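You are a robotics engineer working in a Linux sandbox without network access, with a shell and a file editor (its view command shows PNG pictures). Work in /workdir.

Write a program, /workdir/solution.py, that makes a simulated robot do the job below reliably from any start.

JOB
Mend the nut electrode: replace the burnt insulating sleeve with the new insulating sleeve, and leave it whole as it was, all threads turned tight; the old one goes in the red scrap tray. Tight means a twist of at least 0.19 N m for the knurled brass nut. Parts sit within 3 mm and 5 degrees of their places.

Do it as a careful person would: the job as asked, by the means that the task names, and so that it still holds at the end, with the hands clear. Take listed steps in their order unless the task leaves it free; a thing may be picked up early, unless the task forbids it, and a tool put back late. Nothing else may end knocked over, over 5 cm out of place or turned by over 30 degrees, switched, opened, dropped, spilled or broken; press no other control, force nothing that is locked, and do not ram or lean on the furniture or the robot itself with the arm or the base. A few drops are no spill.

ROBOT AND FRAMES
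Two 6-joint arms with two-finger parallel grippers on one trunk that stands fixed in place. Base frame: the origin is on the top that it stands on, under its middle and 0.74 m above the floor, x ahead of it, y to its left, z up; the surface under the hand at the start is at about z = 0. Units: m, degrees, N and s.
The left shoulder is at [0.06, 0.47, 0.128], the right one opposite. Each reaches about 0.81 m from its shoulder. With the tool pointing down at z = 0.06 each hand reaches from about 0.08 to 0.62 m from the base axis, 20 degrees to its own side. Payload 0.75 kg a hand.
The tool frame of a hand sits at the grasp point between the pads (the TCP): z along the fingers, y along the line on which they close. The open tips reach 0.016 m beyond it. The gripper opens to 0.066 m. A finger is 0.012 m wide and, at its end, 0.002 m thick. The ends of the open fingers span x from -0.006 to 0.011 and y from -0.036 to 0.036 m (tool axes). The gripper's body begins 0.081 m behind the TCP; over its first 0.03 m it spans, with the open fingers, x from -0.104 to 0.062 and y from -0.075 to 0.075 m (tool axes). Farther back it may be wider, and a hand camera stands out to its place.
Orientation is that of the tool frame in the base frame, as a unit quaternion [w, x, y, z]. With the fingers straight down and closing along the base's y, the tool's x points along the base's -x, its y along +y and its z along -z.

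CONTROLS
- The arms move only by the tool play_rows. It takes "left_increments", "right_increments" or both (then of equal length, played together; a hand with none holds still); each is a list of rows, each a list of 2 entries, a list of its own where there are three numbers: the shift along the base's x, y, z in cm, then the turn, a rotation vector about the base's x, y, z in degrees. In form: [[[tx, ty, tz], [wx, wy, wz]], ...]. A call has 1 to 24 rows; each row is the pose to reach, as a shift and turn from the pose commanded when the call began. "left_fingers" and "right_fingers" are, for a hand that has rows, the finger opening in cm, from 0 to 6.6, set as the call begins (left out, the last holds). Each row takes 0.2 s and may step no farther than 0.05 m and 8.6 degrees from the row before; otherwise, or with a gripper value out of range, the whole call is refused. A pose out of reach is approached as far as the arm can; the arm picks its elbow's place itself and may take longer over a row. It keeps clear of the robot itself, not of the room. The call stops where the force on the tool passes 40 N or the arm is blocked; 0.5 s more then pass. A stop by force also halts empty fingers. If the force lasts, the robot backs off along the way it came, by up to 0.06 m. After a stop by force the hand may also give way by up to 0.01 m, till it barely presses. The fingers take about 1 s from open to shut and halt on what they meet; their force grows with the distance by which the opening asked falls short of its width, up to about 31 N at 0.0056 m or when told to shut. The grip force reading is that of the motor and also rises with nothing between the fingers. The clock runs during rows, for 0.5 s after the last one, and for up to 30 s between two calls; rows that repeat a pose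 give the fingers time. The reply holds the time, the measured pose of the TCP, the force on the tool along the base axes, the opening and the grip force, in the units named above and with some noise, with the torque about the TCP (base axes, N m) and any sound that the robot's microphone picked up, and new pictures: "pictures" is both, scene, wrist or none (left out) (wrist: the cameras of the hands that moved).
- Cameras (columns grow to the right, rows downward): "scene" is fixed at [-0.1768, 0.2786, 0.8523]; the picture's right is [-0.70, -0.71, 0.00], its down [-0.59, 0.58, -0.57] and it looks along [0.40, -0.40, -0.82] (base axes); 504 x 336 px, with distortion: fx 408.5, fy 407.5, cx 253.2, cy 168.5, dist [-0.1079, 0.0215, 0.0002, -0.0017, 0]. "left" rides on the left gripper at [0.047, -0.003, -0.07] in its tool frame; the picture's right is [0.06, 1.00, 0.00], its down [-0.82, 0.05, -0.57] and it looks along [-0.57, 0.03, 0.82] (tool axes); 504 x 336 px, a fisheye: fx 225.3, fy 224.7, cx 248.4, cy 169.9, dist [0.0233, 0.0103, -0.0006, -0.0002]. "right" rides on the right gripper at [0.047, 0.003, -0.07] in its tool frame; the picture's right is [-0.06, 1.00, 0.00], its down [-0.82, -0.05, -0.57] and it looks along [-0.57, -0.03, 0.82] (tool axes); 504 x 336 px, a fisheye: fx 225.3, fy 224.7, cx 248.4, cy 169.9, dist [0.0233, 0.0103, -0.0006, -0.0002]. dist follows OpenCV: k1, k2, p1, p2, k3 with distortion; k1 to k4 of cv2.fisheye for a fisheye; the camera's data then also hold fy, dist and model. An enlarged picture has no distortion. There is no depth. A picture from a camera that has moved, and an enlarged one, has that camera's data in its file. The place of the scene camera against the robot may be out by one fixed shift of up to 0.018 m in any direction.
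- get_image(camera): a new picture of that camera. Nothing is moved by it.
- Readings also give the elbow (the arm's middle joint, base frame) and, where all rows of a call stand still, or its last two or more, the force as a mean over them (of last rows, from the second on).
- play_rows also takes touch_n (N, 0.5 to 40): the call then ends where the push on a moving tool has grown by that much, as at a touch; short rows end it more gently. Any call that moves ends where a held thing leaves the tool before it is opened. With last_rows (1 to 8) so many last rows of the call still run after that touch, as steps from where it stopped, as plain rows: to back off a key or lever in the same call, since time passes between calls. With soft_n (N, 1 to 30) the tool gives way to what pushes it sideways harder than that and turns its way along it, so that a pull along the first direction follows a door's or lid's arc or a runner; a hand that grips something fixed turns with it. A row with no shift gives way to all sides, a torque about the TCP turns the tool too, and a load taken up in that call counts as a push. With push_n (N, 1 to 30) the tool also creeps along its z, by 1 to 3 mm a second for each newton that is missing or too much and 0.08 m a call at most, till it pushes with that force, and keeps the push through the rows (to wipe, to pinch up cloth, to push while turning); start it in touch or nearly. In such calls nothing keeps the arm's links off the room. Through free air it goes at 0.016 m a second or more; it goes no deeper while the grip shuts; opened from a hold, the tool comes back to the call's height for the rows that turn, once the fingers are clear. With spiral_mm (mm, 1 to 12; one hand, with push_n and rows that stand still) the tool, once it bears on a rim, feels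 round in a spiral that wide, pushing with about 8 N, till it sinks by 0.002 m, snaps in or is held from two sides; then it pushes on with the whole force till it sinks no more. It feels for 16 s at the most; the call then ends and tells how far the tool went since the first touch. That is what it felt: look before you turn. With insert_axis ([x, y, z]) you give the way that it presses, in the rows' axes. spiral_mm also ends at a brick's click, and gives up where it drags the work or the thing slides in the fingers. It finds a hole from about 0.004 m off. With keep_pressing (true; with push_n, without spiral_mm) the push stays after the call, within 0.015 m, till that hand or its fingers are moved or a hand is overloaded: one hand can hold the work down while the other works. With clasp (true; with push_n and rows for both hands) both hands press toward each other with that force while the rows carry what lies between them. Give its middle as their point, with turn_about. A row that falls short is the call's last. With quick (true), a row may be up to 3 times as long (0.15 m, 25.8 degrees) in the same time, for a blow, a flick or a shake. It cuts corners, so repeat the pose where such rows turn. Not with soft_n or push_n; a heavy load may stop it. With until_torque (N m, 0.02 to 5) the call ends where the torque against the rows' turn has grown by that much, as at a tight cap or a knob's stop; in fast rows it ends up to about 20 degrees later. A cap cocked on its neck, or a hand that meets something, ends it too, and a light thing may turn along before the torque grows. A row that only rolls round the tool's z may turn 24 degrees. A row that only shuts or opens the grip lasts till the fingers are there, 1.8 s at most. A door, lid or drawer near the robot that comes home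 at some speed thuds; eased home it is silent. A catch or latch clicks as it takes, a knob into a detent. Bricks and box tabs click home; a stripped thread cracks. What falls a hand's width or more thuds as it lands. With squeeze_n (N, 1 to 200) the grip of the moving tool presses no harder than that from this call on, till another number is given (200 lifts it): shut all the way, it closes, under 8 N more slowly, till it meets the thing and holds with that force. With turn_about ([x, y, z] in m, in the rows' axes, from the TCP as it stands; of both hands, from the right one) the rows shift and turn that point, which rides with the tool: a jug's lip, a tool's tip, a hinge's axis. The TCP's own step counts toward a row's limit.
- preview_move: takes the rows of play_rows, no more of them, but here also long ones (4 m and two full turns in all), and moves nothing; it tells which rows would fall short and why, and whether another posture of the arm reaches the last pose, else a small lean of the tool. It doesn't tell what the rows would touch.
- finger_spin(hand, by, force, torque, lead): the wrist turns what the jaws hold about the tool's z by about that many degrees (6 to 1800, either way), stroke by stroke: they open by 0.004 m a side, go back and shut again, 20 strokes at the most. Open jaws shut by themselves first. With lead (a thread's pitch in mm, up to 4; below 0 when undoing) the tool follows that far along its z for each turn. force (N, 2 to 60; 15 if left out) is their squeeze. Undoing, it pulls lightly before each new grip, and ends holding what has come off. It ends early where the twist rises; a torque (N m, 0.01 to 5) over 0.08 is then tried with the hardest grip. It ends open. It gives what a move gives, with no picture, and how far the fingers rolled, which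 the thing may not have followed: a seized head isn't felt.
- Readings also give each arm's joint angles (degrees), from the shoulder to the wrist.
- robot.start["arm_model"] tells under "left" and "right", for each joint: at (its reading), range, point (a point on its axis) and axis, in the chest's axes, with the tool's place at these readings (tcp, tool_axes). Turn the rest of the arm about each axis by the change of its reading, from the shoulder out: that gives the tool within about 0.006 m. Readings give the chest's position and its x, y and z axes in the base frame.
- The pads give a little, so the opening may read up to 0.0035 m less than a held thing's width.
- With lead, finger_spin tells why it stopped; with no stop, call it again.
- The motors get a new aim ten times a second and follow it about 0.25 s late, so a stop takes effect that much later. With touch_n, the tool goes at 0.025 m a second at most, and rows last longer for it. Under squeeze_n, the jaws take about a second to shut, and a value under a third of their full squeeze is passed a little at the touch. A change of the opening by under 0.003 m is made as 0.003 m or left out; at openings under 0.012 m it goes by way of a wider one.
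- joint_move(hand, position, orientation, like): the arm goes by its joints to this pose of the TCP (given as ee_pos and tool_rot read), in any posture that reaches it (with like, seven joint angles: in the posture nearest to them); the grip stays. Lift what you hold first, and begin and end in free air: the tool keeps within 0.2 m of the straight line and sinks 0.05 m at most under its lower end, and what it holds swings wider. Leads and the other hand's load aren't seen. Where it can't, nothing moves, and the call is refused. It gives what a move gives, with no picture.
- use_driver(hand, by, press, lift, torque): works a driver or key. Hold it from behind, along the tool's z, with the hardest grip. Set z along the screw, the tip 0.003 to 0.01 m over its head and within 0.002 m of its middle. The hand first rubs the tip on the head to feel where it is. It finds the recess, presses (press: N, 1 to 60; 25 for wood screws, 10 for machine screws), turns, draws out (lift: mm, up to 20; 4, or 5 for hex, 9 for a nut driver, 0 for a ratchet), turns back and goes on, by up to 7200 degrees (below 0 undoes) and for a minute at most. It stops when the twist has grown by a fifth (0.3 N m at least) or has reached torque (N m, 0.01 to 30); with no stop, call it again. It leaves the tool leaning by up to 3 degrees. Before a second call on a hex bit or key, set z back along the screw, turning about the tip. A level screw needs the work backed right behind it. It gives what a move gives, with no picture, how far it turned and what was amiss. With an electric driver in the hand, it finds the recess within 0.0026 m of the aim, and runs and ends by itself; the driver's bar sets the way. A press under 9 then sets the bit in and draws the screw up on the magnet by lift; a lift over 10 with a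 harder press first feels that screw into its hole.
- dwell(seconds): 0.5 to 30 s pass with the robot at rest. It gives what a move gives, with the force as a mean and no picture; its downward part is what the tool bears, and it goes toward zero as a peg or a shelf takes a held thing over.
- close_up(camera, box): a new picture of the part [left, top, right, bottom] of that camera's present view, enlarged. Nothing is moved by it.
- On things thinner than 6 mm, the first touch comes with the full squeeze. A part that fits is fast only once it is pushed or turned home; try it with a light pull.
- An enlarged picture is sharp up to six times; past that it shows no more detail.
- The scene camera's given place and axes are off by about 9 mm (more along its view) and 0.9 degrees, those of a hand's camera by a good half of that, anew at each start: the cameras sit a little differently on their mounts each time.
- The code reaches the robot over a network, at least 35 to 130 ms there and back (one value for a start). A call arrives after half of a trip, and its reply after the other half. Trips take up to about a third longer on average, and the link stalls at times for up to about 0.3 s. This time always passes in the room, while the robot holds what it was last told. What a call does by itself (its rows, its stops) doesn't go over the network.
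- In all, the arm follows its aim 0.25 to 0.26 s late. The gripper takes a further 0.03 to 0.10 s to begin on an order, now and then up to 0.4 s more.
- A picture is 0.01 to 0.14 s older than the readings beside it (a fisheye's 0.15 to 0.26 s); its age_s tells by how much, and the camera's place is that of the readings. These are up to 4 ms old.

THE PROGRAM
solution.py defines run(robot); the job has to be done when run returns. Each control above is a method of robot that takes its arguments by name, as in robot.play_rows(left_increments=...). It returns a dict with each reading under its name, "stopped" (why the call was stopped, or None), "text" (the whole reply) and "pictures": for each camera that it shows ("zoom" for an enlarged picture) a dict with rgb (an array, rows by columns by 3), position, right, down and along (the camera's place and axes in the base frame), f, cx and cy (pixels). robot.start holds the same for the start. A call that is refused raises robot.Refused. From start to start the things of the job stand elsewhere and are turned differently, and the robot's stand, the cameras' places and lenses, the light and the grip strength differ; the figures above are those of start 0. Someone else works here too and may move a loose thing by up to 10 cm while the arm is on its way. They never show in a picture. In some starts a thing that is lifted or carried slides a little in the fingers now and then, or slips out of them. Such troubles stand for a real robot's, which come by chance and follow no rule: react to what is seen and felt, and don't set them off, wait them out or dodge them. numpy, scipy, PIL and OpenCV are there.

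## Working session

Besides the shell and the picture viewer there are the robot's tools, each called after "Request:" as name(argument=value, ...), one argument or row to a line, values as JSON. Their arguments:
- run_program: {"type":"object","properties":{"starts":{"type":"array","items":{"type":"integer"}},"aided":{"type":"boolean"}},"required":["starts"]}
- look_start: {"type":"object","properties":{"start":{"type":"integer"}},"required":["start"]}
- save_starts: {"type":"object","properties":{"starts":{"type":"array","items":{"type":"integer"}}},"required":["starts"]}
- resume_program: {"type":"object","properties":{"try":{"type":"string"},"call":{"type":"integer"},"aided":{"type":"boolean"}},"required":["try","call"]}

Start 0 reads:
time: 0.0
left_ee_pos: [0.3318, 0.1225, 0.2711]
left_tool_rot: [-0.007, 0.003, 1.0, 0.009]
left_wrist_force: [-0.7, 0.8, 0.1]
left_torque: [0.02, 0.0, 0.03]
left_gripper_width: 0.066
left_finger_force: 0.0
left_joint angles: [51.9, 19.6, 0.0, 54.9, 0.1, 106.8, 51.6]
left_elbow: [0.1571, 0.347, 0.391]
right_ee_pos: [0.3075, -0.1742, 0.2976]
right_tool_rot: [-0.006, -0.002, 1.0, -0.008]
right_wrist_force: [0.0, -0.1, 0.6]
right_torque: [0.04, 0.01, 0.0]
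right_gripper_width: 0.066
right_finger_force: 0.1
right_joint angles: [50.1, 8.0, 0.0, 66.4, 0.0, 106.7, 49.8]
right_elbow: [0.125, -0.393, 0.417]
chest position: [-0.0001, -0.0001, 0.1281]
chest axes: [[1.0, -0.0002, 0.0], [0.0002, 1.0, 0.0], [0.0, 0.0, 1.0]]
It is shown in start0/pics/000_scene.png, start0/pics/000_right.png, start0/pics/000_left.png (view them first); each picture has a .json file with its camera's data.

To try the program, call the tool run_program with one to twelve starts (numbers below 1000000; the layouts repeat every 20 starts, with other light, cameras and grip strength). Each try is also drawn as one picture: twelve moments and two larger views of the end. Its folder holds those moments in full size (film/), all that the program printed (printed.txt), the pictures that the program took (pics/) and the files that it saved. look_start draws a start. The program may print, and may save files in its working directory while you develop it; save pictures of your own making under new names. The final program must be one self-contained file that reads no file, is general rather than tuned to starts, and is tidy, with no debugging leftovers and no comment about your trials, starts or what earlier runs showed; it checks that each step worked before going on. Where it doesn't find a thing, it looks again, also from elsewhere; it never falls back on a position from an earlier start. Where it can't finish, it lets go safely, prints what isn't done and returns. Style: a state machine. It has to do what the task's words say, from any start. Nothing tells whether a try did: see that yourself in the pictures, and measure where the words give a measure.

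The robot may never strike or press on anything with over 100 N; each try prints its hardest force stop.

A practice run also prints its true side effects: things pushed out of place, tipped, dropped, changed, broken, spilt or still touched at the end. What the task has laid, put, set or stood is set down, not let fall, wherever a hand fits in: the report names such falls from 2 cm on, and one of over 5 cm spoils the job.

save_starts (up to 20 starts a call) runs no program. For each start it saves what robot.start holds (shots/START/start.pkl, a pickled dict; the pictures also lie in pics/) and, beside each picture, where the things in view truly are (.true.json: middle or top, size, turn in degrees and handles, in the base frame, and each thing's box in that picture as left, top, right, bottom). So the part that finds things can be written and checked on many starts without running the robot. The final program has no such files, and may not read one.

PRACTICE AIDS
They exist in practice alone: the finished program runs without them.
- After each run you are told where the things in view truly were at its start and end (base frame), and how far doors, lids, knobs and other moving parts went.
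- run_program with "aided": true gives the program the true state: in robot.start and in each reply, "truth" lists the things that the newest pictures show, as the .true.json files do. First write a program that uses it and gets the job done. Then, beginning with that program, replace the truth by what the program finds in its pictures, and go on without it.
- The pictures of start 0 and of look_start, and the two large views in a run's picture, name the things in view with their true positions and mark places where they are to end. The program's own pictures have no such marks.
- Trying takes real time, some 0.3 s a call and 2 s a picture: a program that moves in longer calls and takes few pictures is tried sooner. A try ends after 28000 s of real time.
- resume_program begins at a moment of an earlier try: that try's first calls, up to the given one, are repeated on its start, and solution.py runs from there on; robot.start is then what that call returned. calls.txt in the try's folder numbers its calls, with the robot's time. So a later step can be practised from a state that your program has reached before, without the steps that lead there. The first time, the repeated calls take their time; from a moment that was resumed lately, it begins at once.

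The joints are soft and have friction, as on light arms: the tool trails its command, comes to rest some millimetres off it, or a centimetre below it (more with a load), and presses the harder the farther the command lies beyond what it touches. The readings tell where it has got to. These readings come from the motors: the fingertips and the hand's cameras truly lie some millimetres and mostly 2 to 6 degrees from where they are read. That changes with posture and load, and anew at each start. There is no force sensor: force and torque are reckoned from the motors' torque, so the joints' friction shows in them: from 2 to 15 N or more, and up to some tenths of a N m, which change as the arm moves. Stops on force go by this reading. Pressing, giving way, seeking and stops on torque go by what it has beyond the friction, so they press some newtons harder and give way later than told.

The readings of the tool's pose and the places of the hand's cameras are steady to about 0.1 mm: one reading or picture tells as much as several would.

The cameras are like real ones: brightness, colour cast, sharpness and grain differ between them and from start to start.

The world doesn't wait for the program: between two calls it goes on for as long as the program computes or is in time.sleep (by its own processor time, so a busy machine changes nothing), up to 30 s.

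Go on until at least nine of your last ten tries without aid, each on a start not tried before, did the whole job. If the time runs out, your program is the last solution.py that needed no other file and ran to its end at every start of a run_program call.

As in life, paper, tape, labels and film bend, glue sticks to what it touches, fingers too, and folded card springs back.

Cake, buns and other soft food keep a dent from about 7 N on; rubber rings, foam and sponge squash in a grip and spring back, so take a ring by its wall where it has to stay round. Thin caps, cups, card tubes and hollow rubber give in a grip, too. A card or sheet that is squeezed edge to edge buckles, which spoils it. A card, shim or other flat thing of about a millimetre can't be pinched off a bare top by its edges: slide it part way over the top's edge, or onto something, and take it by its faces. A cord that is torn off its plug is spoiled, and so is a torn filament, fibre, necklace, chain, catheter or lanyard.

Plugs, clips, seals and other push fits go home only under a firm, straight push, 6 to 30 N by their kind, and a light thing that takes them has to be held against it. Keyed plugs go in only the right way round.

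```bash
cd /workdir; ls -laR . | head -50; cat start0/pics/*.json; nproc; free -g; python3 -c "import cv2, scipy, numpy; print(cv2.__version__, scipy.__version__, numpy.__version__)"; python3 --version
```

```text
.:
total 16
drwxr-xr-x  4 agent agent 4096 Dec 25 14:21 .
drwxr-xr-x 22 root  root  4096 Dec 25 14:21 ..
drwxr-xr-x  2 agent agent 4096 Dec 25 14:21 pics
drwxr-xr-x  3 agent agent 4096 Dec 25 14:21 start0

./pics:
total 8
drwxr-xr-x 2 agent agent 4096 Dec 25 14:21 .
drwxr-xr-x 4 agent agent 4096 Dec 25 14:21 ..

./start0:
total 12
drwxr-xr-x 3 agent agent 4096 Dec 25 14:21 .
drwxr-xr-x 4 agent agent 4096 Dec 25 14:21 ..
drwxr-xr-x 2 agent agent 4096 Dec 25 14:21 pics

./start0/pics:
total 716
drwxr-xr-x 2 agent agent   4096 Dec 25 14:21 .
drwxr-xr-x 3 agent agent   4096 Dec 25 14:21 ..
-rw-r--r-- 1 agent agent    274 Jan  1  1970 000_left.json
-rw-r--r-- 1 agent agent 226318 Jan  1  1970 000_left.png
-rw-r--r-- 1 agent agent    277 Jan  1  1970 000_right.json
-rw-r--r-- 1 agent agent 231108 Jan  1  1970 000_right.png
-rw-r--r-- 1 agent agent    277 Jan  1  1970 000_scene.json
-rw-r--r-- 1 agent agent 247355 Jan  1  1970 000_scene.png
{"position": [0.2862, 0.1188, 0.3412], "right": [-0.0542, 0.9984, 0.0183], "down": [0.8254, 0.0344, 0.5634], "along": [0.5619, 0.0456, -0.826], "f": 225.3, "cx": 248.4, "cy": 169.9, "fy": 224.7, "dist": [0.0233, 0.0103, -0.0006, -0.0002], "model": "fisheye", "age_s": 0.186}{"position": [0.2619, -0.1703, 0.3683], "right": [0.0558, 0.9983, -0.0161], "down": [0.8244, -0.037, 0.5648], "along": [0.5633, -0.0447, -0.8251], "f": 225.3, "cx": 248.4, "cy": 169.9, "fy": 224.7, "dist": [0.0233, 0.0103, -0.0006, -0.0002], "model": "fisheye", "age_s": 0.191}{"position": [-0.1768, 0.2786, 0.8523], "right": [-0.703, -0.7112, 0.0], "down": [-0.5866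, 0.5798, -0.5655], "along": [0.4021, -0.3975, -0.8248], "f": 408.5, "cx": 253.2, "cy": 168.5, "fy": 407.5, "dist": [-0.1079, 0.0215, 0.0002, -0.0017, 0], "model": "radial", "age_s": 0.05}2
               total        used        free      shared  buff/cache   available
Mem:               3           0           3           0           0           3
Swap:              0           0           0
4.12.0 1.16.1 2.3.5
Python 3.13.15
```

View /workdir/start0/pics/000_scene.png

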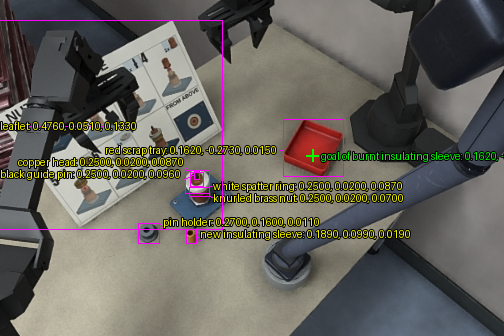

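View /workdir/start0/pics/000_right.png

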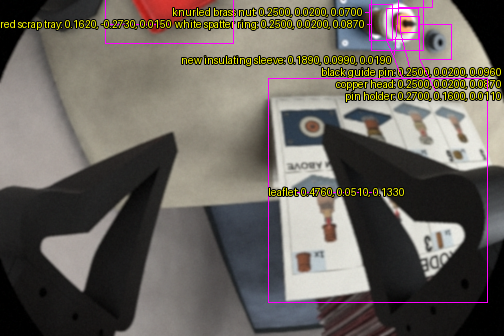

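View /workdir/start0/pics/000_left.png

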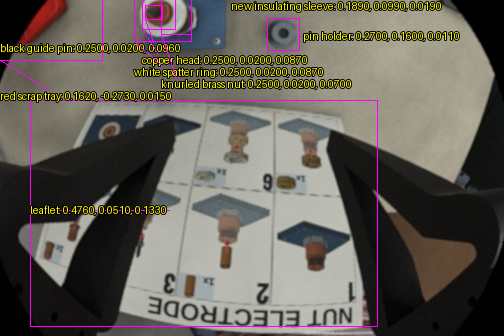

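Request:
save_starts(
  starts=[0,1,2,3,4,5,6,7,8,9,10,11,12,13,14,15,16,17,18,19],
)

```text
shots/0: start.pkl, pics/000_scene.true.json, pics/000_right.true.json, pics/000_left.true.json
shots/1: start.pkl, pics/000_scene.true.json, pics/000_right.true.json, pics/000_left.true.json
shots/2: start.pkl, pics/000_scene.true.json, pics/000_right.true.json, pics/000_left.true.json
shots/3: start.pkl, pics/000_scene.true.json, pics/000_right.true.json, pics/000_left.true.json
shots/4: start.pkl, pics/000_scene.true.json, pics/000_right.true.json, pics/000_left.true.json
shots/5: start.pkl, pics/000_scene.true.json, pics/000_right.true.json, pics/000_left.true.json
shots/6: start.pkl, pics/000_scene.true.json, pics/000_right.true.json, pics/000_left.true.json
shots/7: start.pkl, pics/000_scene.true.json, pics/000_right.true.json, pics/000_left.true.json
shots/8: start.pkl, pics/000_scene.true.json, pics/000_right.true.json, pics/000_left.true.json
shots/9: start.pkl, pics/000_scene.true.json, pics/000_right.true.json, pics/000_left.true.json
shots/10: start.pkl, pics/000_scene.true.json, pics/000_right.true.json, pics/000_left.true.json
shots/11: start.pkl, pics/000_scene.true.json, pics/000_right.true.json, pics/000_left.true.json
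shots/12: start.pkl, pics/000_scene.true.json, pics/000_right.true.json, pics/000_left.true.json
shots/13: start.pkl, pics/000_scene.true.json, pics/000_right.true.json, pics/000_left.true.json
shots/14: start.pkl, pics/000_scene.true.json, pics/000_right.true.json, pics/000_left.true.json
shots/15: start.pkl, pics/000_scene.true.json, pics/000_right.true.json, pics/000_left.true.json
shots/16: start.pkl, pics/000_scene.true.json, pics/000_right.true.json, pics/000_left.true.json
shots/17: start.pkl, pics/000_scene.true.json, pics/000_right.true.json, pics/000_left.true.json
shots/18: start.pkl, pics/000_scene.true.json, pics/000_right.true.json, pics/000_left.true.json
shots/19: start.pkl, pics/000_scene.true.json, pics/000_right.true.json, pics/000_left.true.json
```

```bash
cd /workdir; ls -R shots/0; cat shots/0/pics/000_scene.true.json; echo; python3 -c "
import pickle
d=pickle.load(open('shots/0/start.pkl','rb'))
for k,v in d.items():
    if k=='pictures':
        for c,p in v.items():
            print(c,{a:(b.shape if hasattr(b,'shape') and b.size>10 else b) for a,b in p.items()})
    else: print(k,v)
"
```

```text
shots/0:
pics
start.pkl

shots/0/pics:
000_left.json
000_left.png
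000_left.true.json
000_right.json
000_right.png
000_right.true.json
000_scene.json
000_scene.png
000_scene.true.json
{"time_s": 0.0, "things": [{"name": "new insulating sleeve", "centre": [0.189, 0.099, 0.019], "size": [0.018, 0.018, 0.038], "yaw": -161.0, "tilt": 0, "foot_top_z": [0.0, 0.038], "box": [186, 229, 196, 243]}, {"name": "black guide pin", "centre": [0.25, 0.02, 0.096], "size": [0.018, 0.018, 0.056], "yaw": -90.0, "tilt": 0, "foot_top_z": [0.068, 0.124], "box": [194, 171, 199, 179]}, {"name": "copper head", "centre": [0.25, 0.02, 0.087], "size": [0.033, 0.033, 0.034], "yaw": -90.0, "tilt": 0, "foot_top_z": [0.07, 0.104], "box": [190, 172, 203, 186]}, {"name": "white spatter ring", "centre": [0.25, 0.02, 0.087], "size": [0.052, 0.052, 0.013], "yaw": -90.0, "tilt": 0, "foot_top_z": [0.08, 0.093], "box": [185, 170, 209, 193]}, {"name": "knurled brass nut", "centre": [0.25, 0.02, 0.07], "size": [0.044, 0.044, 0.02], "yaw": -90.0, "tilt": 0, "foot_top_z": [0.06, 0.08], "box": [189, 187, 209, 196]}, {"name": "scrap", "top": [0.162, -0.273, 0.004], "size": [0.124, 0.104], "yaw": -72.0}, {"name": "leaflet", "centre": [0.476, 0.051, 0.133], "size": [0.42, 0.193, 0.265], "yaw": -93.0, "tilt": 0, "foot_top_z": [0.0, 0.265], "box": [-4, 20, 222, 229]}, {"name": "pin holder", "centre": [0.27, 0.16, 0.011], "size": [0.044, 0.044, 0.021], "yaw": -90.0, "tilt": 0, "foot_top_z": [0.0, 0.021], "box": [138, 223, 159, 243]}, {"name": "red scrap tray", "centre": [0.162, -0.273, 0.015], "size": [0.13, 0.11, 0.03], "yaw": -72.0, "tilt": 0, "foot_top_z": [0.0, 0.03], "box": [283, 119, 343, 176]}]}
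stopped None
text time: 0.0
left_ee_pos: [0.3318, 0.1225, 0.2711]
left_tool_rot: [-0.007, 0.003, 1.0, 0.009]
left_wrist_force: [-0.7, 0.8, 0.1]
left_torque: [0.02, 0.0, 0.03]
left_gripper_width: 0.066
left_finger_force: 0.0
left_joint angles: [51.9, 19.6, 0.0, 54.9, 0.1, 106.8, 51.6]
left_elbow: [0.1571, 0.347, 0.391]
right_ee_pos: [0.3075, -0.1742, 0.2976]
right_tool_rot: [-0.006, -0.002, 1.0, -0.008]
right_wrist_force: [0.0, -0.1, 0.6]
right_torque: [0.04, 0.01, 0.0]
right_gripper_width: 0.066
right_finger_force: 0.1
right_joint angles: [50.1, 8.0, 0.0, 66.4, 0.0, 106.7, 49.8]
right_elbow: [0.125, -0.393, 0.417]
chest position: [-0.0001, -0.0001, 0.1281]
chest axes: [[1.0, -0.0002, 0.0], [0.0002, 1.0, 0.0], [0.0, 0.0, 1.0]]
time 0.0
left_ee_pos [0.3318, 0.1225, 0.2711]
left_tool_rot [-0.007, 0.003, 1.0, 0.009]
left_wrist_force [-0.7, 0.8, 0.1]
left_torque [0.02, 0.0, 0.03]
left_gripper_width 0.066
left_finger_force 0.0
left_joint angles [51.9, 19.6, 0.0, 54.9, 0.1, 106.8, 51.6]
left_elbow [0.1571, 0.347, 0.391]
right_ee_pos [0.3075, -0.1742, 0.2976]
right_tool_rot [-0.006, -0.002, 1.0, -0.008]
right_wrist_force [0.0, -0.1, 0.6]
right_torque [0.04, 0.01, 0.0]
right_gripper_width 0.066
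right_finger_force 0.1
right_joint angles [50.1, 8.0, 0.0, 66.4, 0.0, 106.7, 49.8]
right_elbow [0.125, -0.393, 0.417]
chest position [-0.0001, -0.0001, 0.1281]
chest axes [[1.0, -0.0002, 0.0], [0.0002, 1.0, 0.0], [0.0, 0.0, 1.0]]
scene {'position': array([-0.1768,  0.2786,  0.8523]), 'right': array([-0.703 , -0.7112,  0.    ]), 'down': array([-0.5866,  0.5798, -0.5655]), 'along': array([ 0.4021, -0.3975, -0.8248]), 'f': 408.5, 'cx': 253.2, 'cy': 168.5, 'fy': 407.5, 'dist': array([-0.1079,  0.0215,  0.0002, -0.0017,  0.    ]), 'model': 'radial', 'age_s': 0.05, 'rgb': (336, 504, 3)}
right {'position': array([ 0.2619, -0.1703,  0.3683]), 'right': array([ 0.0558,  0.9983, -0.0161]), 'down': array([ 0.8244, -0.037 ,  0.5648]), 'along': array([ 0.5633, -0.0447, -0.8251]), 'f': 225.3, 'cx': 248.4, 'cy': 169.9, 'fy': 224.7, 'dist': array([ 0.0233,  0.0103, -0.0006, -0.0002]), 'model': 'fisheye', 'age_s': 0.191, 'rgb': (336, 504, 3)}
left {'position': array([0.2862, 0.1188, 0.3412]), 'right': array([-0.0542,  0.9984,  0.0183]), 'down': array([0.8254, 0.0344, 0.5634]), 'along': array([ 0.5619,  0.0456, -0.826 ]), 'f': 225.3, 'cx': 248.4, 'cy': 169.9, 'fy': 224.7, 'dist': array([ 0.0233,  0.0103, -0.0006, -0.0002]), 'model': 'fisheye', 'age_s': 0.186, 'rgb': (336, 504, 3)}
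arm_model {'left': {'at': [51.94, 19.59, 0.0, 54.92, 0.08, 106.79, 51.62], 'range': [[-175.0, 175.0], [-104.0, 70.0], [0.0, 0.0], [2.0, 178.0], [-175.0, 175.0], [-105.0, 126.0], [-175.0, 175.0]], 'point': [[0.06, 0.47, -0.048], [0.06, 0.47, 0.0], [0.06, 0.47, 0.0], [0.1566, 0.3466, 0.2627], [0.2754, 0.1949, 0.3161], [0.3348, 0.119, 0.3428], [0.3333, 0.1208, 0.2381]], 'axis': [[0.0, 0.0, -1.0], [0.7874, 0.6165, 0.0], [0.0, 0.0, 0.0], [0.7874, 0.6165, 0.0], [-0.5941, 0.7588, -0.267], [0.7876, 0.6162, -0.0013], [0.015, -0.0171, 0.9997]], 'slides': [False, False, False, False, False, False, False], 'tcp': [0.3319, 0.1224, 0.1431], 'tool_axes': [[-0.9999, 0.005, 0.0143], [0.0052, 0.9998, 0.017], [-0.0142, 0.0171, -0.9998]]}, 'right': {'at': [50.08, 8.03, 0.0, 66.42, 0.01, 106.73, 49.78], 'range': [[-175.0, 175.0], [-104.0, 70.0], [0.0, 0.0], [2.0, 178.0], [-175.0, 175.0], [-105.0, 126.0], [-175.0, 175.0]], 'point': [[0.06, -0.47, -0.048], [0.06, -0.47, 0.0], [0.06, -0.47, 0.0], [0.1247, -0.3926, 0.2888], [0.2484, -0.2449, 0.3424], [0.3102, -0.171, 0.3692], [0.3088, -0.1726, 0.2645]], 'axis': [[0.0, 0.0, 1.0], [-0.767, 0.6417, 0.0], [0.0, 0.0, 0.0], [-0.767, 0.6417, 0.0], [0.6182, 0.7389, 0.2681], [-0.767, 0.6416, 0.0002], [-0.0134, -0.0156, -0.9998]], 'slides': [False, False, False, False, False, False, False], 'tcp': [0.3076, -0.1741, 0.1695], 'tool_axes': [[-0.9999, -0.0044, 0.0127], [-0.0046, 0.9999, -0.0156], [-0.0126, -0.0156, -0.9998]]}}
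```

```bash
cd /workdir; python3 -c "
import pickle, numpy as np, cv2
for g in range(4):
    ims=[]
    for s in range(g*6,min(20,g*6+6)):
        d=pickle.load(open(f'shots/{s}/start.pkl','rb'))
        im=d['pictures']['scene']['rgb'][:,:,::-1].copy()
        cv2.putText(im,str(s),(5,25),0,0.9,(0,255,255),2)
        ims.append(im)
    while len(ims)<6: ims.append(ims[0]*0)
    cv2.imwrite(f'/tmp/m{g}.png',np.vstack([np.hstack(ims[:3]),np.hstack(ims[3:])]))
"
```

```text
(no output)
```

View /tmp/m0.png

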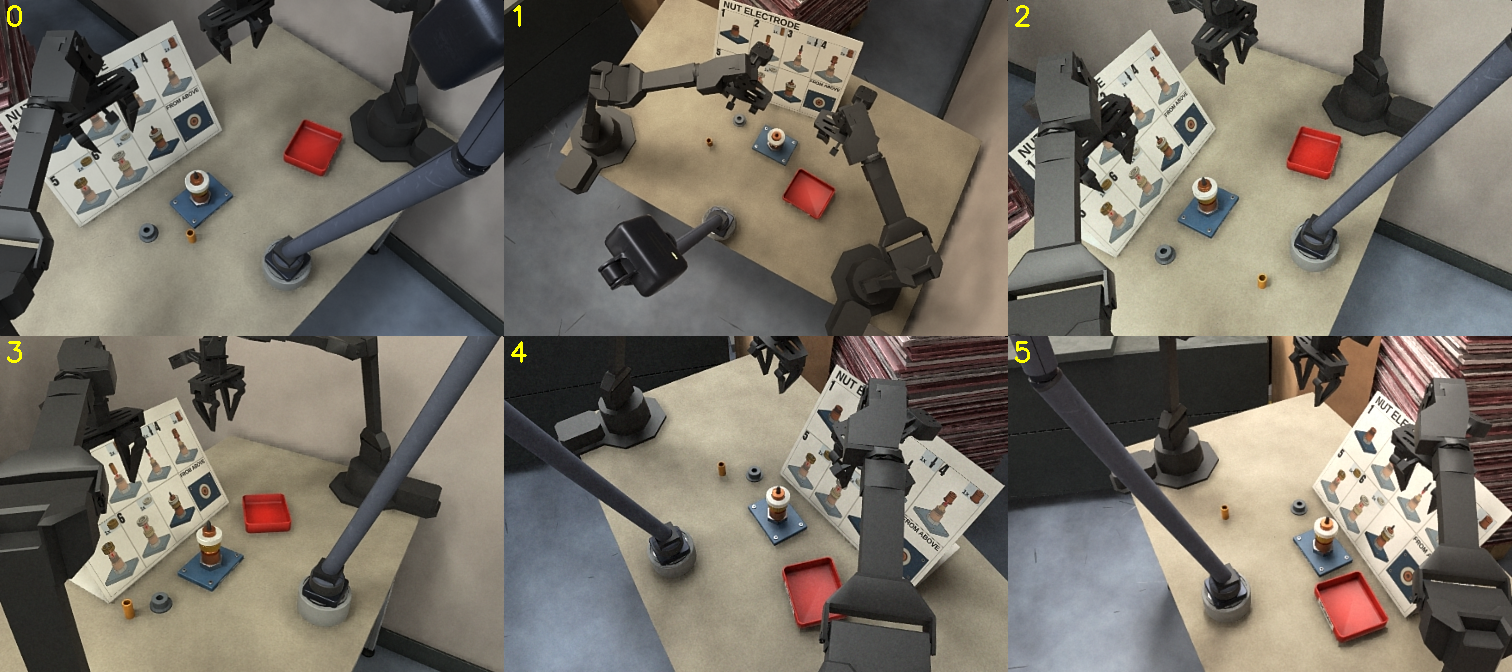

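View /tmp/m1.png

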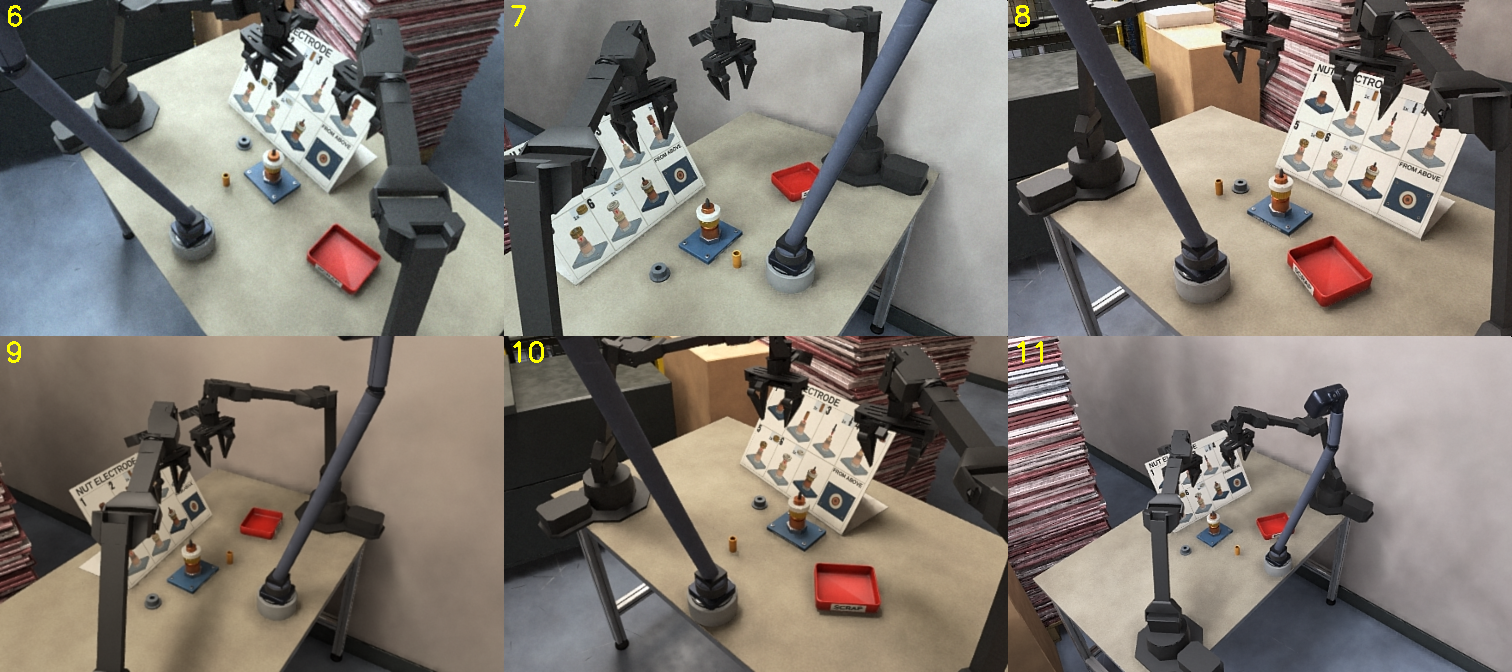

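```bash
cd /workdir; python3 -c "
import json,pickle
for s in range(20):
    T={}
    for c in ['scene','left','right']:
        for t in json.load(open(f'shots/{s}/pics/000_{c}.true.json'))['things']:
            T[t['name']]=t
    d=pickle.load(open(f'shots/{s}/start.pkl','rb'))
    print(s, d['left_ee_pos'],d['right_ee_pos'],d['pictures']['scene']['position'],d['chest position'])
    for n,t in sorted(T.items()):
        if n=='scrap':continue
        print('   ',n[:22].ljust(22),t.get('centre'),t['size'],t['yaw'])
" | head -130
```

```text
0 [0.3318, 0.1225, 0.2711] [0.3075, -0.1742, 0.2976] [-0.1768  0.2786  0.8523] [-0.0001, -0.0001, 0.1281]
    black guide pin        [0.25, 0.02, 0.096] [0.018, 0.018, 0.056] -90.0
    copper head            [0.25, 0.02, 0.087] [0.033, 0.033, 0.034] -90.0
    knurled brass nut      [0.25, 0.02, 0.07] [0.044, 0.044, 0.02] -90.0
    leaflet                [0.476, 0.051, 0.133] [0.42, 0.193, 0.265] -93.0
    new insulating sleeve  [0.189, 0.099, 0.019] [0.018, 0.018, 0.038] -161.0
    pin holder             [0.27, 0.16, 0.011] [0.044, 0.044, 0.021] -90.0
    red scrap tray         [0.162, -0.273, 0.015] [0.13, 0.11, 0.03] -72.0
    white spatter ring     [0.25, 0.02, 0.087] [0.052, 0.052, 0.013] -90.0
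1 [0.2786, 0.0744, 0.2713] [0.2938, -0.1963, 0.2726] [-0.0718 -0.1452  1.262 ] [-0.0, -0.0, 0.1281]
    black guide pin        [0.3, -0.03, 0.096] [0.018, 0.018, 0.056] -90.0
    copper head            [0.3, -0.03, 0.087] [0.033, 0.033, 0.034] -90.0
    knurled brass nut      [0.3, -0.03, 0.07] [0.044, 0.044, 0.02] -90.0
    leaflet                [0.515, 0.068, 0.133] [0.42, 0.193, 0.265] -81.0
    new insulating sleeve  [0.206, 0.153, 0.019] [0.018, 0.018, 0.038] 129.0
    pin holder             [0.32, 0.11, 0.011] [0.044, 0.044, 0.021] -90.0
    red scrap tray         [0.208, -0.194, 0.015] [0.13, 0.11, 0.03] -93.0
    white spatter ring     [0.3, -0.03, 0.087] [0.052, 0.052, 0.013] -90.0
2 [0.314, 0.1631, 0.2719] [0.2593, -0.1268, 0.3016] [-0.0998  0.417   0.8023] [0.0001, 0.0, 0.128]
    black guide pin        [0.25, 0.02, 0.096] [0.018, 0.018, 0.056] -90.0
    copper head            [0.25, 0.02, 0.087] [0.033, 0.033, 0.034] -90.0
    knurled brass nut      [0.25, 0.02, 0.07] [0.044, 0.044, 0.02] -90.0
    leaflet                [0.461, 0.01, 0.133] [0.42, 0.193, 0.265] -88.0
    new insulating sleeve  [0.059, 0.12, 0.019] [0.018, 0.018, 0.038] 69.0
    pin holder             [0.27, 0.16, 0.011] [0.044, 0.044, 0.021] -90.0
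    red scrap tray         [0.106, -0.243, 0.015] [0.13, 0.11, 0.03] -81.0
    white spatter ring     [0.25, 0.02, 0.087] [0.052, 0.052, 0.013] -90.0
3 [0.3087, 0.1733, 0.2721] [0.3246, -0.1385, 0.2715] [-0.1597  0.5356  0.5994] [-0.0002, -0.0001, 0.128]
    black guide pin        [0.25, 0.02, 0.096] [0.018, 0.018, 0.056] -90.0
    copper head            [0.25, 0.02, 0.087] [0.033, 0.033, 0.034] -90.0
    knurled brass nut      [0.25, 0.02, 0.07] [0.044, 0.044, 0.02] -90.0
    leaflet                [0.452, 0.003, 0.133] [0.42, 0.193, 0.265] -90.0
    new insulating sleeve  [0.301, 0.213, 0.019] [0.018, 0.018, 0.038] 154.0
    pin holder             [0.27, 0.16, 0.011] [0.044, 0.044, 0.021] -90.0
    red scrap tray         [0.242, -0.202, 0.015] [0.13, 0.11, 0.03] -54.0
    white spatter ring     [0.25, 0.02, 0.087] [0.052, 0.052, 0.013] -90.0
4 [0.3311, 0.1231, 0.2712] [0.2881, -0.2056, 0.2726] [-0.0491 -0.4553  0.8001] [0.0002, -0.0, 0.128]
    black guide pin        [0.25, -0.03, 0.096] [0.018, 0.018, 0.056] -90.0
    copper head            [0.25, -0.03, 0.087] [0.033, 0.033, 0.034] -90.0
    knurled brass nut      [0.25, -0.03, 0.07] [0.044, 0.044, 0.02] -90.0
    leaflet                [0.447, -0.116, 0.133] [0.42, 0.193, 0.265] -83.0
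    new insulating sleeve  [0.203, 0.157, 0.019] [0.018, 0.018, 0.038] 107.0
    pin holder             [0.27, 0.11, 0.011] [0.044, 0.044, 0.021] -90.0
    red scrap tray         [0.217, -0.231, 0.015] [0.13, 0.11, 0.03] -107.0
    white spatter ring     [0.25, -0.03, 0.087] [0.052, 0.052, 0.013] -90.0
5 [0.2994, 0.1898, 0.3165] [0.3334, -0.1126, 0.2713] [-0.1403 -0.4219  0.7794] [-0.0002, 0.0, 0.1277]
    black guide pin        [0.25, 0.02, 0.096] [0.018, 0.018, 0.056] -90.0
    copper head            [0.25, 0.02, 0.087] [0.033, 0.033, 0.034] -90.0
    knurled brass nut      [0.25, 0.02, 0.07] [0.044, 0.044, 0.02] -90.0
    leaflet                [0.42, -0.007, 0.133] [0.42, 0.193, 0.265] -94.0
    new insulating sleeve  [0.092, 0.22, 0.019] [0.018, 0.018, 0.038] 130.0
    pin holder             [0.27, 0.16, 0.011] [0.044, 0.044, 0.021] -90.0
    red scrap tray         [0.218, -0.134, 0.015] [0.13, 0.11, 0.03] -98.0
    white spatter ring     [0.25, 0.02, 0.087] [0.052, 0.052, 0.013] -90.0
6 [0.2759, 0.0842, 0.2708] [0.3311, -0.12, 0.2714] [-0.1726 -0.4304  0.8321] [0.0001, -0.0001, 0.1279]
    black guide pin        [0.25, 0.02, 0.096] [0.018, 0.018, 0.056] -90.0
    copper head            [0.25, 0.02, 0.087] [0.033, 0.033, 0.034] -90.0
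    knurled brass nut      [0.25, 0.02, 0.07] [0.044, 0.044, 0.02] -90.0
    leaflet                [0.428, 0.112, 0.133] [0.42, 0.193, 0.265] -90.0
    new insulating sleeve  [0.153, 0.082, 0.019] [0.018, 0.018, 0.038] -97.0
    pin holder             [0.27, 0.16, 0.011] [0.044, 0.044, 0.021] -90.0
    red scrap tray         [0.228, -0.249, 0.015] [0.13, 0.11, 0.03] -82.0
    white spatter ring     [0.25, 0.02, 0.087] [0.052, 0.052, 0.013] -90.0
7 [0.2783, 0.0765, 0.271] [0.2942, -0.1957, 0.2722] [-0.2832  0.5004  0.6499] [0.0002, 0.0001, 0.1279]
    black guide pin        [0.2, 0.02, 0.096] [0.018, 0.018, 0.056] -90.0
    copper head            [0.2, 0.02, 0.087] [0.033, 0.033, 0.034] -90.0
    knurled brass nut      [0.2, 0.02, 0.07] [0.044, 0.044, 0.02] -90.0
    leaflet                [0.439, 0.082, 0.133] [0.42, 0.193, 0.265] -87.0
    new insulating sleeve  [0.105, 0.043, 0.019] [0.018, 0.018, 0.038] -129.0
    pin holder             [0.22, 0.16, 0.011] [0.044, 0.044, 0.021] -90.0
    red scrap tray         [0.147, -0.287, 0.015] [0.13, 0.11, 0.03] -115.0
    white spatter ring     [0.2, 0.02, 0.087] [0.052, 0.052, 0.013] -90.0
8 [0.3135, 0.1637, 0.2716] [0.3346, -0.1101, 0.2715] [-0.341  -0.4321  0.5585] [0.0, 0.0, 0.1281]
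    black guide pin        [0.25, 0.02, 0.096] [0.018, 0.018, 0.056] -90.0
    copper head            [0.25, 0.02, 0.087] [0.033, 0.033, 0.034] -90.0
    knurled brass nut      [0.25, 0.02, 0.07] [0.044, 0.044, 0.02] -90.0
    leaflet                [0.486, -0.056, 0.133] [0.42, 0.193, 0.265] -94.0
    new insulating sleeve  [0.221, 0.185, 0.019] [0.018, 0.018, 0.038] 81.0
    pin holder             [0.27, 0.16, 0.011] [0.044, 0.044, 0.021] -90.0
    red scrap tray         [0.166, -0.162, 0.015] [0.13, 0.11, 0.03] -113.0
    white spatter ring     [0.25, 0.02, 0.087] [0.052, 0.052, 0.013] -90.0
9 [0.2844, 0.0498, 0.2707] [0.3058, -0.1771, 0.2724] [-0.3267  0.6827  0.7459] [-0.0001, 0.0003, 0.1281]
    black guide pin        [0.25, 0.02, 0.096] [0.018, 0.018, 0.056] -90.0
    copper head            [0.25, 0.02, 0.087] [0.033, 0.033, 0.034] -90.0
    knurled brass nut      [0.25, 0.02, 0.07] [0.044, 0.044, 0.02] -90.0
    leaflet                [0.469, -0.046, 0.133] [0.42, 0.193, 0.265] -85.0
    new insulating sleeve  [0.198, -0.083, 0.019] [0.018, 0.018, 0.038] 25.0
    pin holder             [0.27, 0.16, 0.011] [0.044, 0.044, 0.021] -90.0
    red scrap tray         [0.216, -0.296, 0.015] [0.13, 0.11, 0.03] -78.0
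    white spatter ring     [0.25, 0.02, 0.087] [0.052, 0.052, 0.013] -90.0
10 [0.3284, 0.1321, 0.2713] [0.3131, -0.1632, 0.2723] [-0.3515 -0.4181  0.6785] [-0.0, 0.0002, 0.128]
    black guide pin        [0.3, 0.02, 0.096] [0.018, 0.018, 0.056] -90.0
    copper head            [0.3, 0.02, 0.087] [0.033, 0.033, 0.034] -90.0
    knurled brass nut      [0.3, 0.02, 0.07] [0.044, 0.044, 0.02] -90.0
    leaflet                [0.491, 0.119, 0.133] [0.42, 0.193, 0.265] -99.0
    new insulating sleeve  [0.145, 0.088, 0.019] [0.018, 0.018, 0.038] 96.0
    pin holder             [0.32, 0.16, 0.011] [0.044, 0.044, 0.021] -90.0
    red scrap tray         [0.216, -0.177, 0.015] [0.13, 0.11, 0.03] -52.0
    white spatter ring     [0.3, 0.02, 0.087] [0.052, 0.052, 0.013] -90.0
11 [0.3358, 0.1105, 0.2714] [0.2679, -0.1059, 0.3058] [-0.5915  0.8454  1.1238] [-0.0, -0.0001, 0.1281]
    black guide pin        [0.3, 0.02, 0.096] [0.018, 0.018, 0.056] -90.0
    copper head            [0.3, 0.02, 0.087] [0.033, 0.033, 0.034] -90.0
    knurled brass nut      [0.3, 0.02, 0.07] [0.044, 0.044, 0.02] -90.0
    leaflet                [0.497, -0.103, 0.133] [0.42, 0.193, 0.265] -97.0
    new insulating sleeve  [0.158, 0.043, 0.019] [0.018, 0.018, 0.038] 157.0
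    pin holder             [0.32, 0.16, 0.011] [0.044, 0.044, 0.021] -90.0
    red scrap tray         [0.135, -0.162, 0.015] [0.13, 0.11, 0.03] -122.0
    white spatter ring     [0.3, 0.02, 0.087] [0.052, 0.052, 0.013] -90.0
12 [0.3176, 0.1556, 0.2715] [0.311, -0.1677, 0.2719] [-0.5213  0.5817  0.8237] [-0.0002, 0.0002, 0.128]
    black guide pin        [0.25, 0.02, 0.096] [0.018, 0.018, 0.056] -90.0
    copper head            [0.25, 0.02, 0.087] [0.033, 0.033, 0.034] -90.0
    knurled brass nut      [0.25, 0.02, 0.07] [0.044, 0.044, 0.02] -90.0
    leaflet                [0.479, 0.115, 0.133] [0.42, 0.193, 0.265] -86.0
    new insulating sleeve  [0.327, 0.039, 0.019] [0.018, 0.018, 0.038] 58.0
    pin holder             [0.27, 0.16, 0.011] [0.044, 0.044, 0.021] -90.0
    red scrap tray         [0.272, -0.207, 0.015] [0.13, 0.11, 0.03] -96.0
    white spatter ring     [0.25, 0.02, 0.087] [0.052, 0.052, 0.013] -90.0
13 [0.2996, 0.1879, 0.2722] [0.3282, -0.1285, 0.2715] [-0.1863  0.573   0.5875] [0.0001, -0.0001, 0.1281]
    black guide pin        [0.15, 0.02, 0.096] [0.018, 0.018, 0.056] -90.0
    copper head            [0.15, 0.02, 0.087] [0.033, 0.033, 0.034] -90.0
    knurled brass nut      [0.15, 0.02, 0.07] [0.044, 0.044, 0.02] -90.0
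    leaflet                [0.341, 0.07, 0.133] [0.42, 0.193, 0.265] -86.0
    new insulating sleeve  [0.035, 0.114, 0.019] [0.018, 0.018, 0.038] -56.0
    pin holder             [0.17, 0.16, 0.011] [0.044, 0.044, 0.021] -90.0
    red scrap tray         [0.107, -0.156, 0.015] [0.13, 0.11, 0.03] -115.0
    white spatter ring     [0.15, 0.02, 0.087] [0.052, 0.052, 0.013] -90.0
14 [0.2859, 0.044, 0.2707] [0.3385, -0.2448, 0.2731] [-0.23    0.5251  1.129 ] [0.0, 0.0002, 0.1281]
    black guide pin        [0.3, -0.03, 0.096] [0.018, 0.018, 0.056] -90.0
    copper head            [0.3, -0.03, 0.087] [0.033, 0.033, 0.034] -90.0
    knurled brass nut      [0.3, -0.03, 0.07] [0.044, 0.044, 0.02] -90.0
```

```bash
cd /workdir; python3 -c "
import json,pickle
for s in range(20):
    T={}
    for c in ['scene','left','right']:
        for t in json.load(open(f'shots/{s}/pics/000_{c}.true.json'))['things']:
            T[t['name']]=t
    g=lambda n: (T[n]['centre'][:2],T[n]['yaw']) if n in T else None
    print(s,'E',g('copper head'),'H',g('pin holder'),'S',g('new insulating sleeve'),'T',g('red scrap tray'),'L',g('leaflet'), set(T)-{'copper head','pin holder','new insulating sleeve','red scrap tray','leaflet','scrap','black guide pin','knurled brass nut','white spatter ring'})
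"
cat > solution.py <<'EOF'
import numpy as np
from PIL import Image
def run(robot):
    r=robot.close_up(camera='scene', box=[70,0,270,180])
    print(r['text'])
    print({k:v for k,v in r['pictures']['zoom'].items() if k!='rgb'}, r['pictures']['zoom']['rgb'].shape)
    for b in ([265,60,335,110],[330,65,400,115],[300,110,390,170],[370,120,440,190],[240,160,310,240],[200,165,260,205],[295,165,375,215],[350,175,430,225]):
        r=robot.close_up(camera='scene', box=b)
        print({k:v for k,v in r['pictures']['zoom'].items() if k!='rgb'}, r['pictures']['zoom']['rgb'].shape)
EOF
```

```text
0 E ([0.25, 0.02], -90.0) H ([0.27, 0.16], -90.0) S ([0.189, 0.099], -161.0) T ([0.162, -0.273], -72.0) L ([0.476, 0.051], -93.0) set()
1 E ([0.3, -0.03], -90.0) H ([0.32, 0.11], -90.0) S ([0.206, 0.153], 129.0) T ([0.208, -0.194], -93.0) L ([0.515, 0.068], -81.0) set()
2 E ([0.25, 0.02], -90.0) H ([0.27, 0.16], -90.0) S ([0.059, 0.12], 69.0) T ([0.106, -0.243], -81.0) L ([0.461, 0.01], -88.0) set()
3 E ([0.25, 0.02], -90.0) H ([0.27, 0.16], -90.0) S ([0.301, 0.213], 154.0) T ([0.242, -0.202], -54.0) L ([0.452, 0.003], -90.0) set()
4 E ([0.25, -0.03], -90.0) H ([0.27, 0.11], -90.0) S ([0.203, 0.157], 107.0) T ([0.217, -0.231], -107.0) L ([0.447, -0.116], -83.0) set()
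5 E ([0.25, 0.02], -90.0) H ([0.27, 0.16], -90.0) S ([0.092, 0.22], 130.0) T ([0.218, -0.134], -98.0) L ([0.42, -0.007], -94.0) set()
6 E ([0.25, 0.02], -90.0) H ([0.27, 0.16], -90.0) S ([0.153, 0.082], -97.0) T ([0.228, -0.249], -82.0) L ([0.428, 0.112], -90.0) set()
7 E ([0.2, 0.02], -90.0) H ([0.22, 0.16], -90.0) S ([0.105, 0.043], -129.0) T ([0.147, -0.287], -115.0) L ([0.439, 0.082], -87.0) set()
8 E ([0.25, 0.02], -90.0) H ([0.27, 0.16], -90.0) S ([0.221, 0.185], 81.0) T ([0.166, -0.162], -113.0) L ([0.486, -0.056], -94.0) set()
9 E ([0.25, 0.02], -90.0) H ([0.27, 0.16], -90.0) S ([0.198, -0.083], 25.0) T ([0.216, -0.296], -78.0) L ([0.469, -0.046], -85.0) set()
10 E ([0.3, 0.02], -90.0) H ([0.32, 0.16], -90.0) S ([0.145, 0.088], 96.0) T ([0.216, -0.177], -52.0) L ([0.491, 0.119], -99.0) set()
11 E ([0.3, 0.02], -90.0) H ([0.32, 0.16], -90.0) S ([0.158, 0.043], 157.0) T ([0.135, -0.162], -122.0) L ([0.497, -0.103], -97.0) set()
12 E ([0.25, 0.02], -90.0) H ([0.27, 0.16], -90.0) S ([0.327, 0.039], 58.0) T ([0.272, -0.207], -96.0) L ([0.479, 0.115], -86.0) set()
13 E ([0.15, 0.02], -90.0) H ([0.17, 0.16], -90.0) S ([0.035, 0.114], -56.0) T ([0.107, -0.156], -115.0) L ([0.341, 0.07], -86.0) set()
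14 E ([0.3, -0.03], -90.0) H ([0.32, 0.11], -90.0) S ([0.082, 0.006], -145.0) T ([0.202, -0.185], -93.0) L ([0.512, -0.008], -93.0) set()
15 E ([0.25, 0.02], -90.0) H ([0.27, 0.16], -90.0) S ([0.15, -0.052], -7.0) T ([0.177, -0.234], -104.0) L ([0.412, -0.026], -88.0) set()
16 E ([0.25, -0.03], -90.0) H ([0.27, 0.11], -90.0) S ([0.198, 0.091], 109.0) T ([0.274, -0.344], -75.0) L ([0.421, 0.015], -86.0) set()
17 E ([0.3, 0.02], -90.0) H ([0.32, 0.16], -90.0) S ([0.129, -0.052], -131.0) T ([0.39, -0.249], -88.0) L ([0.484, 0.127], -98.0) set()
18 E ([0.3, -0.03], -90.0) H ([0.32, 0.11], -90.0) S ([0.195, 0.114], -115.0) T ([0.17, -0.26], -95.0) L ([0.524, -0.07], -98.0) set()
19 E ([0.25, -0.03], -90.0) H ([0.27, 0.11], -90.0) S ([0.249, 0.05], 38.0) T ([0.141, -0.277], -98.0) L ([0.473, 0.026], -94.0) set()
```

View /tmp/m2.png

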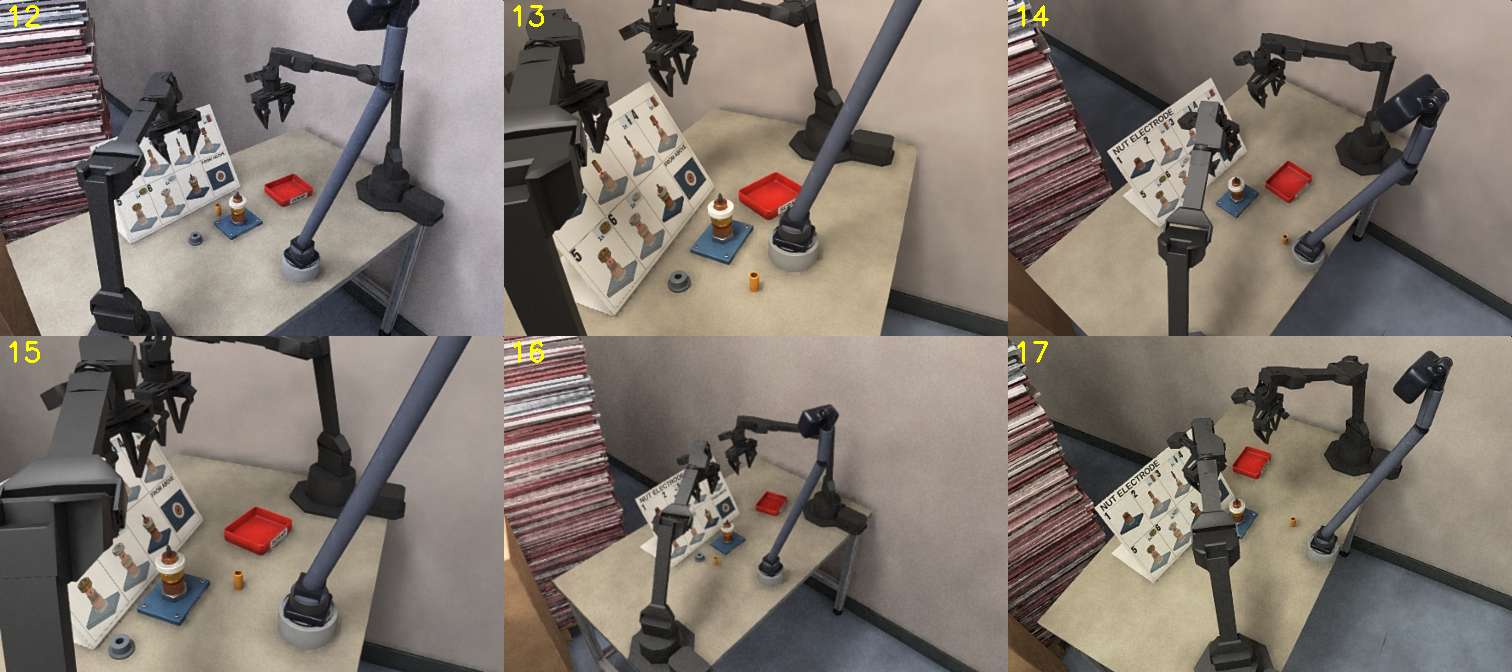

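Request:
run_program(
  starts=[8],
  aided=true,
)

```text
start 8: the program ran to its end; ended at 1 s after 9 calls; force stops 0; side effects: none; picture: runs/002_start8/film.png
truly, at the start (base frame, m): new insulating sleeve middle [0.221, 0.185, 0.019], turned 81.0 degrees; black guide pin middle [0.25, 0.02, 0.096], turned -90.0 degrees; copper head middle [0.25, 0.02, 0.087], turned -90.0 degrees; white spatter ring middle [0.25, 0.02, 0.087], turned -90.0 degrees; knurled brass nut middle [0.25, 0.02, 0.07], turned -90.0 degrees; scrap top [0.166, -0.162, 0.004], turned -113.0 degrees; leaflet middle [0.486, -0.056, 0.133], turned -94.0 degrees; pin holder middle [0.27, 0.16, 0.011], turned -90.0 degrees; red scrap tray middle [0.166, -0.162, 0.015], turned -113.0 degrees
truly, at the end (base frame, m): new insulating sleeve middle [0.221, 0.185, 0.019], turned 81.0 degrees; black guide pin middle [0.25, 0.02, 0.096], turned -90.0 degrees; copper head middle [0.25, 0.02, 0.087], turned -90.0 degrees; white spatter ring middle [0.25, 0.02, 0.087], turned -90.0 degrees; knurled brass nut middle [0.25, 0.02, 0.07], turned -90.0 degrees; scrap top [0.166, -0.162, 0.004], turned -113.0 degrees; leaflet middle [0.486, -0.056, 0.133], turned -94.0 degrees; pin holder middle [0.27, 0.16, 0.011], turned -90.0 degrees; red scrap tray middle [0.166, -0.162, 0.015], turned -113.0 degrees
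1.77 times; it has an f, cx and cy of its own
{'position': array([-0.341 , -0.4321,  0.5585]), 'right': array([ 0.6556, -0.7551,  0.    ]), 'down': array([-0.3833, -0.3328, -0.8616]), 'along': array([ 0.6506,  0.5648, -0.5076]), 'f': 707.4, 'cx': 404.9, 'cy': 310.8, 'age_s': 0.116} (332, 504, 3)
{'position': array([-0.341 , -0.4321,  0.5585]), 'right': array([ 0.6556, -0.7551,  0.    ]), 'down': array([-0.3833, -0.3328, -0.8616]), 'along': array([ 0.6506,  0.5648, -0.5076]), 'f': 2582.1, 'cx': -53.9, 'cy': 710.7, 'age_s': 0.109} (332, 504, 3)
{'position': array([-0.341 , -0.4321,  0.5585]), 'right': array([ 0.6556, -0.7551,  0.    ]), 'down': array([-0.3833, -0.3328, -0.8616]), 'along': array([ 0.6506,  0.5648, -0.5076]), 'f': 2543.3, 'cx': -471.5, 'cy': 674.5, 'age_s': 0.102} (332, 504, 3)
{'position': array([-0.341 , -0.4321,  0.5585]), 'right': array([ 0.6556, -0.7551,  0.    ]), 'down': array([-0.3833, -0.3328, -0.8616]), 'along': array([ 0.6506,  0.5648, -0.5076]), 'f': 2172.7, 'cx': -252.8, 'cy': 323.6, 'age_s': 0.085} (332, 504, 3)
{'position': array([-0.341 , -0.4321,  0.5585]), 'right': array([ 0.6556, -0.7551,  0.    ]), 'down': array([-0.3833, -0.3328, -0.8616]), 'along': array([ 0.6506,  0.5648, -0.5076]), 'f': 1843.5, 'cx': -462.2, 'cy': 229.9, 'age_s': 0.079} (332, 504, 3)
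{'position': array([-0.341 , -0.4321,  0.5585]), 'right': array([ 0.6556, -0.7551,  0.    ]), 'down': array([-0.3833, -0.3328, -0.8616]), 'along': array([ 0.6506,  0.5648, -0.5076]), 'f': 1646.0, 'cx': 161.4, 'cy': 35.1, 'age_s': 0.082} (332, 504, 3)
{'position': array([-0.341 , -0.4321,  0.5585]), 'right': array([ 0.6556, -0.7551,  0.    ]), 'down': array([-0.3833, -0.3328, -0.8616]), 'along': array([ 0.6506,  0.5648, -0.5076]), 'f': 3306.2, 'cx': 443.8, 'cy': 28.8, 'age_s': 0.075} (332, 504, 3)
{'position': array([-0.341 , -0.4321,  0.5585]), 'right': array([ 0.6556, -0.7551,  0.    ]), 'down': array([-0.3833, -0.3328, -0.8616]), 'along': array([ 0.6506,  0.5648, -0.5076]), 'f': 2473.8, 'cx': -258.6, 'cy': 31.2, 'age_s': 0.069} (332, 504, 3)
{'position': array([-0.341 , -0.4321,  0.5585]), 'right': array([ 0.6556, -0.7551,  0.    ]), 'down': array([-0.3833, -0.3328, -0.8616]), 'along': array([ 0.6506,  0.5648, -0.5076]), 'f': 2406.8, 'cx': -586.6, 'cy': -28.5, 'age_s': 0.062} (332, 504, 3)
```

```bash
cd /workdir; ls -R runs/002_start8 | head -70; cat runs/002_start8/calls.txt
cat > /workdir/mont.py <<'EOF'
import sys, cv2, numpy as np
def mont(files,out,cols=3,scale=1.0):
    ims=[]
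    for f in files:
        im=cv2.imread(f) if isinstance(f,str) else f
        im=cv2.copyMakeBorder(im,0,max(0,336-im.shape[0]),0,max(0,504-im.shape[1]),0)[:336,:504].copy()
        if isinstance(f,str): cv2.putText(im,f.split('/')[-1][:-4],(3,12),0,0.42,(0,255,255),1)
        ims.append(im)
    while len(ims)%cols: ims.append(ims[0]*0)
    m=np.vstack([np.hstack(ims[i:i+cols]) for i in range(0,len(ims),cols)])
    if scale!=1: m=cv2.resize(m,None,fx=scale,fy=scale,interpolation=cv2.INTER_AREA if scale<1 else cv2.INTER_CUBIC)
    cv2.imwrite(out,m)
if __name__=='__main__':
    mont(sys.argv[4:],sys.argv[1],int(sys.argv[2]),float(sys.argv[3]))
EOF
python3 mont.py /tmp/a.png 3 1 $(ls runs/002_start8/pics/*zoom*.png)
```

```text
runs/002_start8:
calls.txt
film
film.png
pics
printed.txt
solution.py

runs/002_start8/film:
00_0s.png
01_0s.png
02_0s.png
03_0s.png
04_0s.png
05_0s.png
06_1s.png
07_1s.png
08_1s.png
09_1s.png
10_1s.png
11_1s.png

runs/002_start8/pics:
000_left.json
000_left.png
000_right.json
000_right.png
000_scene.json
000_scene.png
001_zoom.json
001_zoom.png
002_zoom.json
002_zoom.png
003_zoom.json
003_zoom.png
004_zoom.json
004_zoom.png
005_zoom.json
005_zoom.png
006_zoom.json
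006_zoom.png
007_zoom.json
007_zoom.png
008_zoom.json
008_zoom.png
009_zoom.json
009_zoom.png
1 0.2 s close_up
2 0.2 s close_up
3 0.3 s close_up
4 0.3 s close_up
5 0.4 s close_up
6 0.5 s close_up
7 0.5 s close_up
8 0.6 s close_up
9 0.7 s close_up
```

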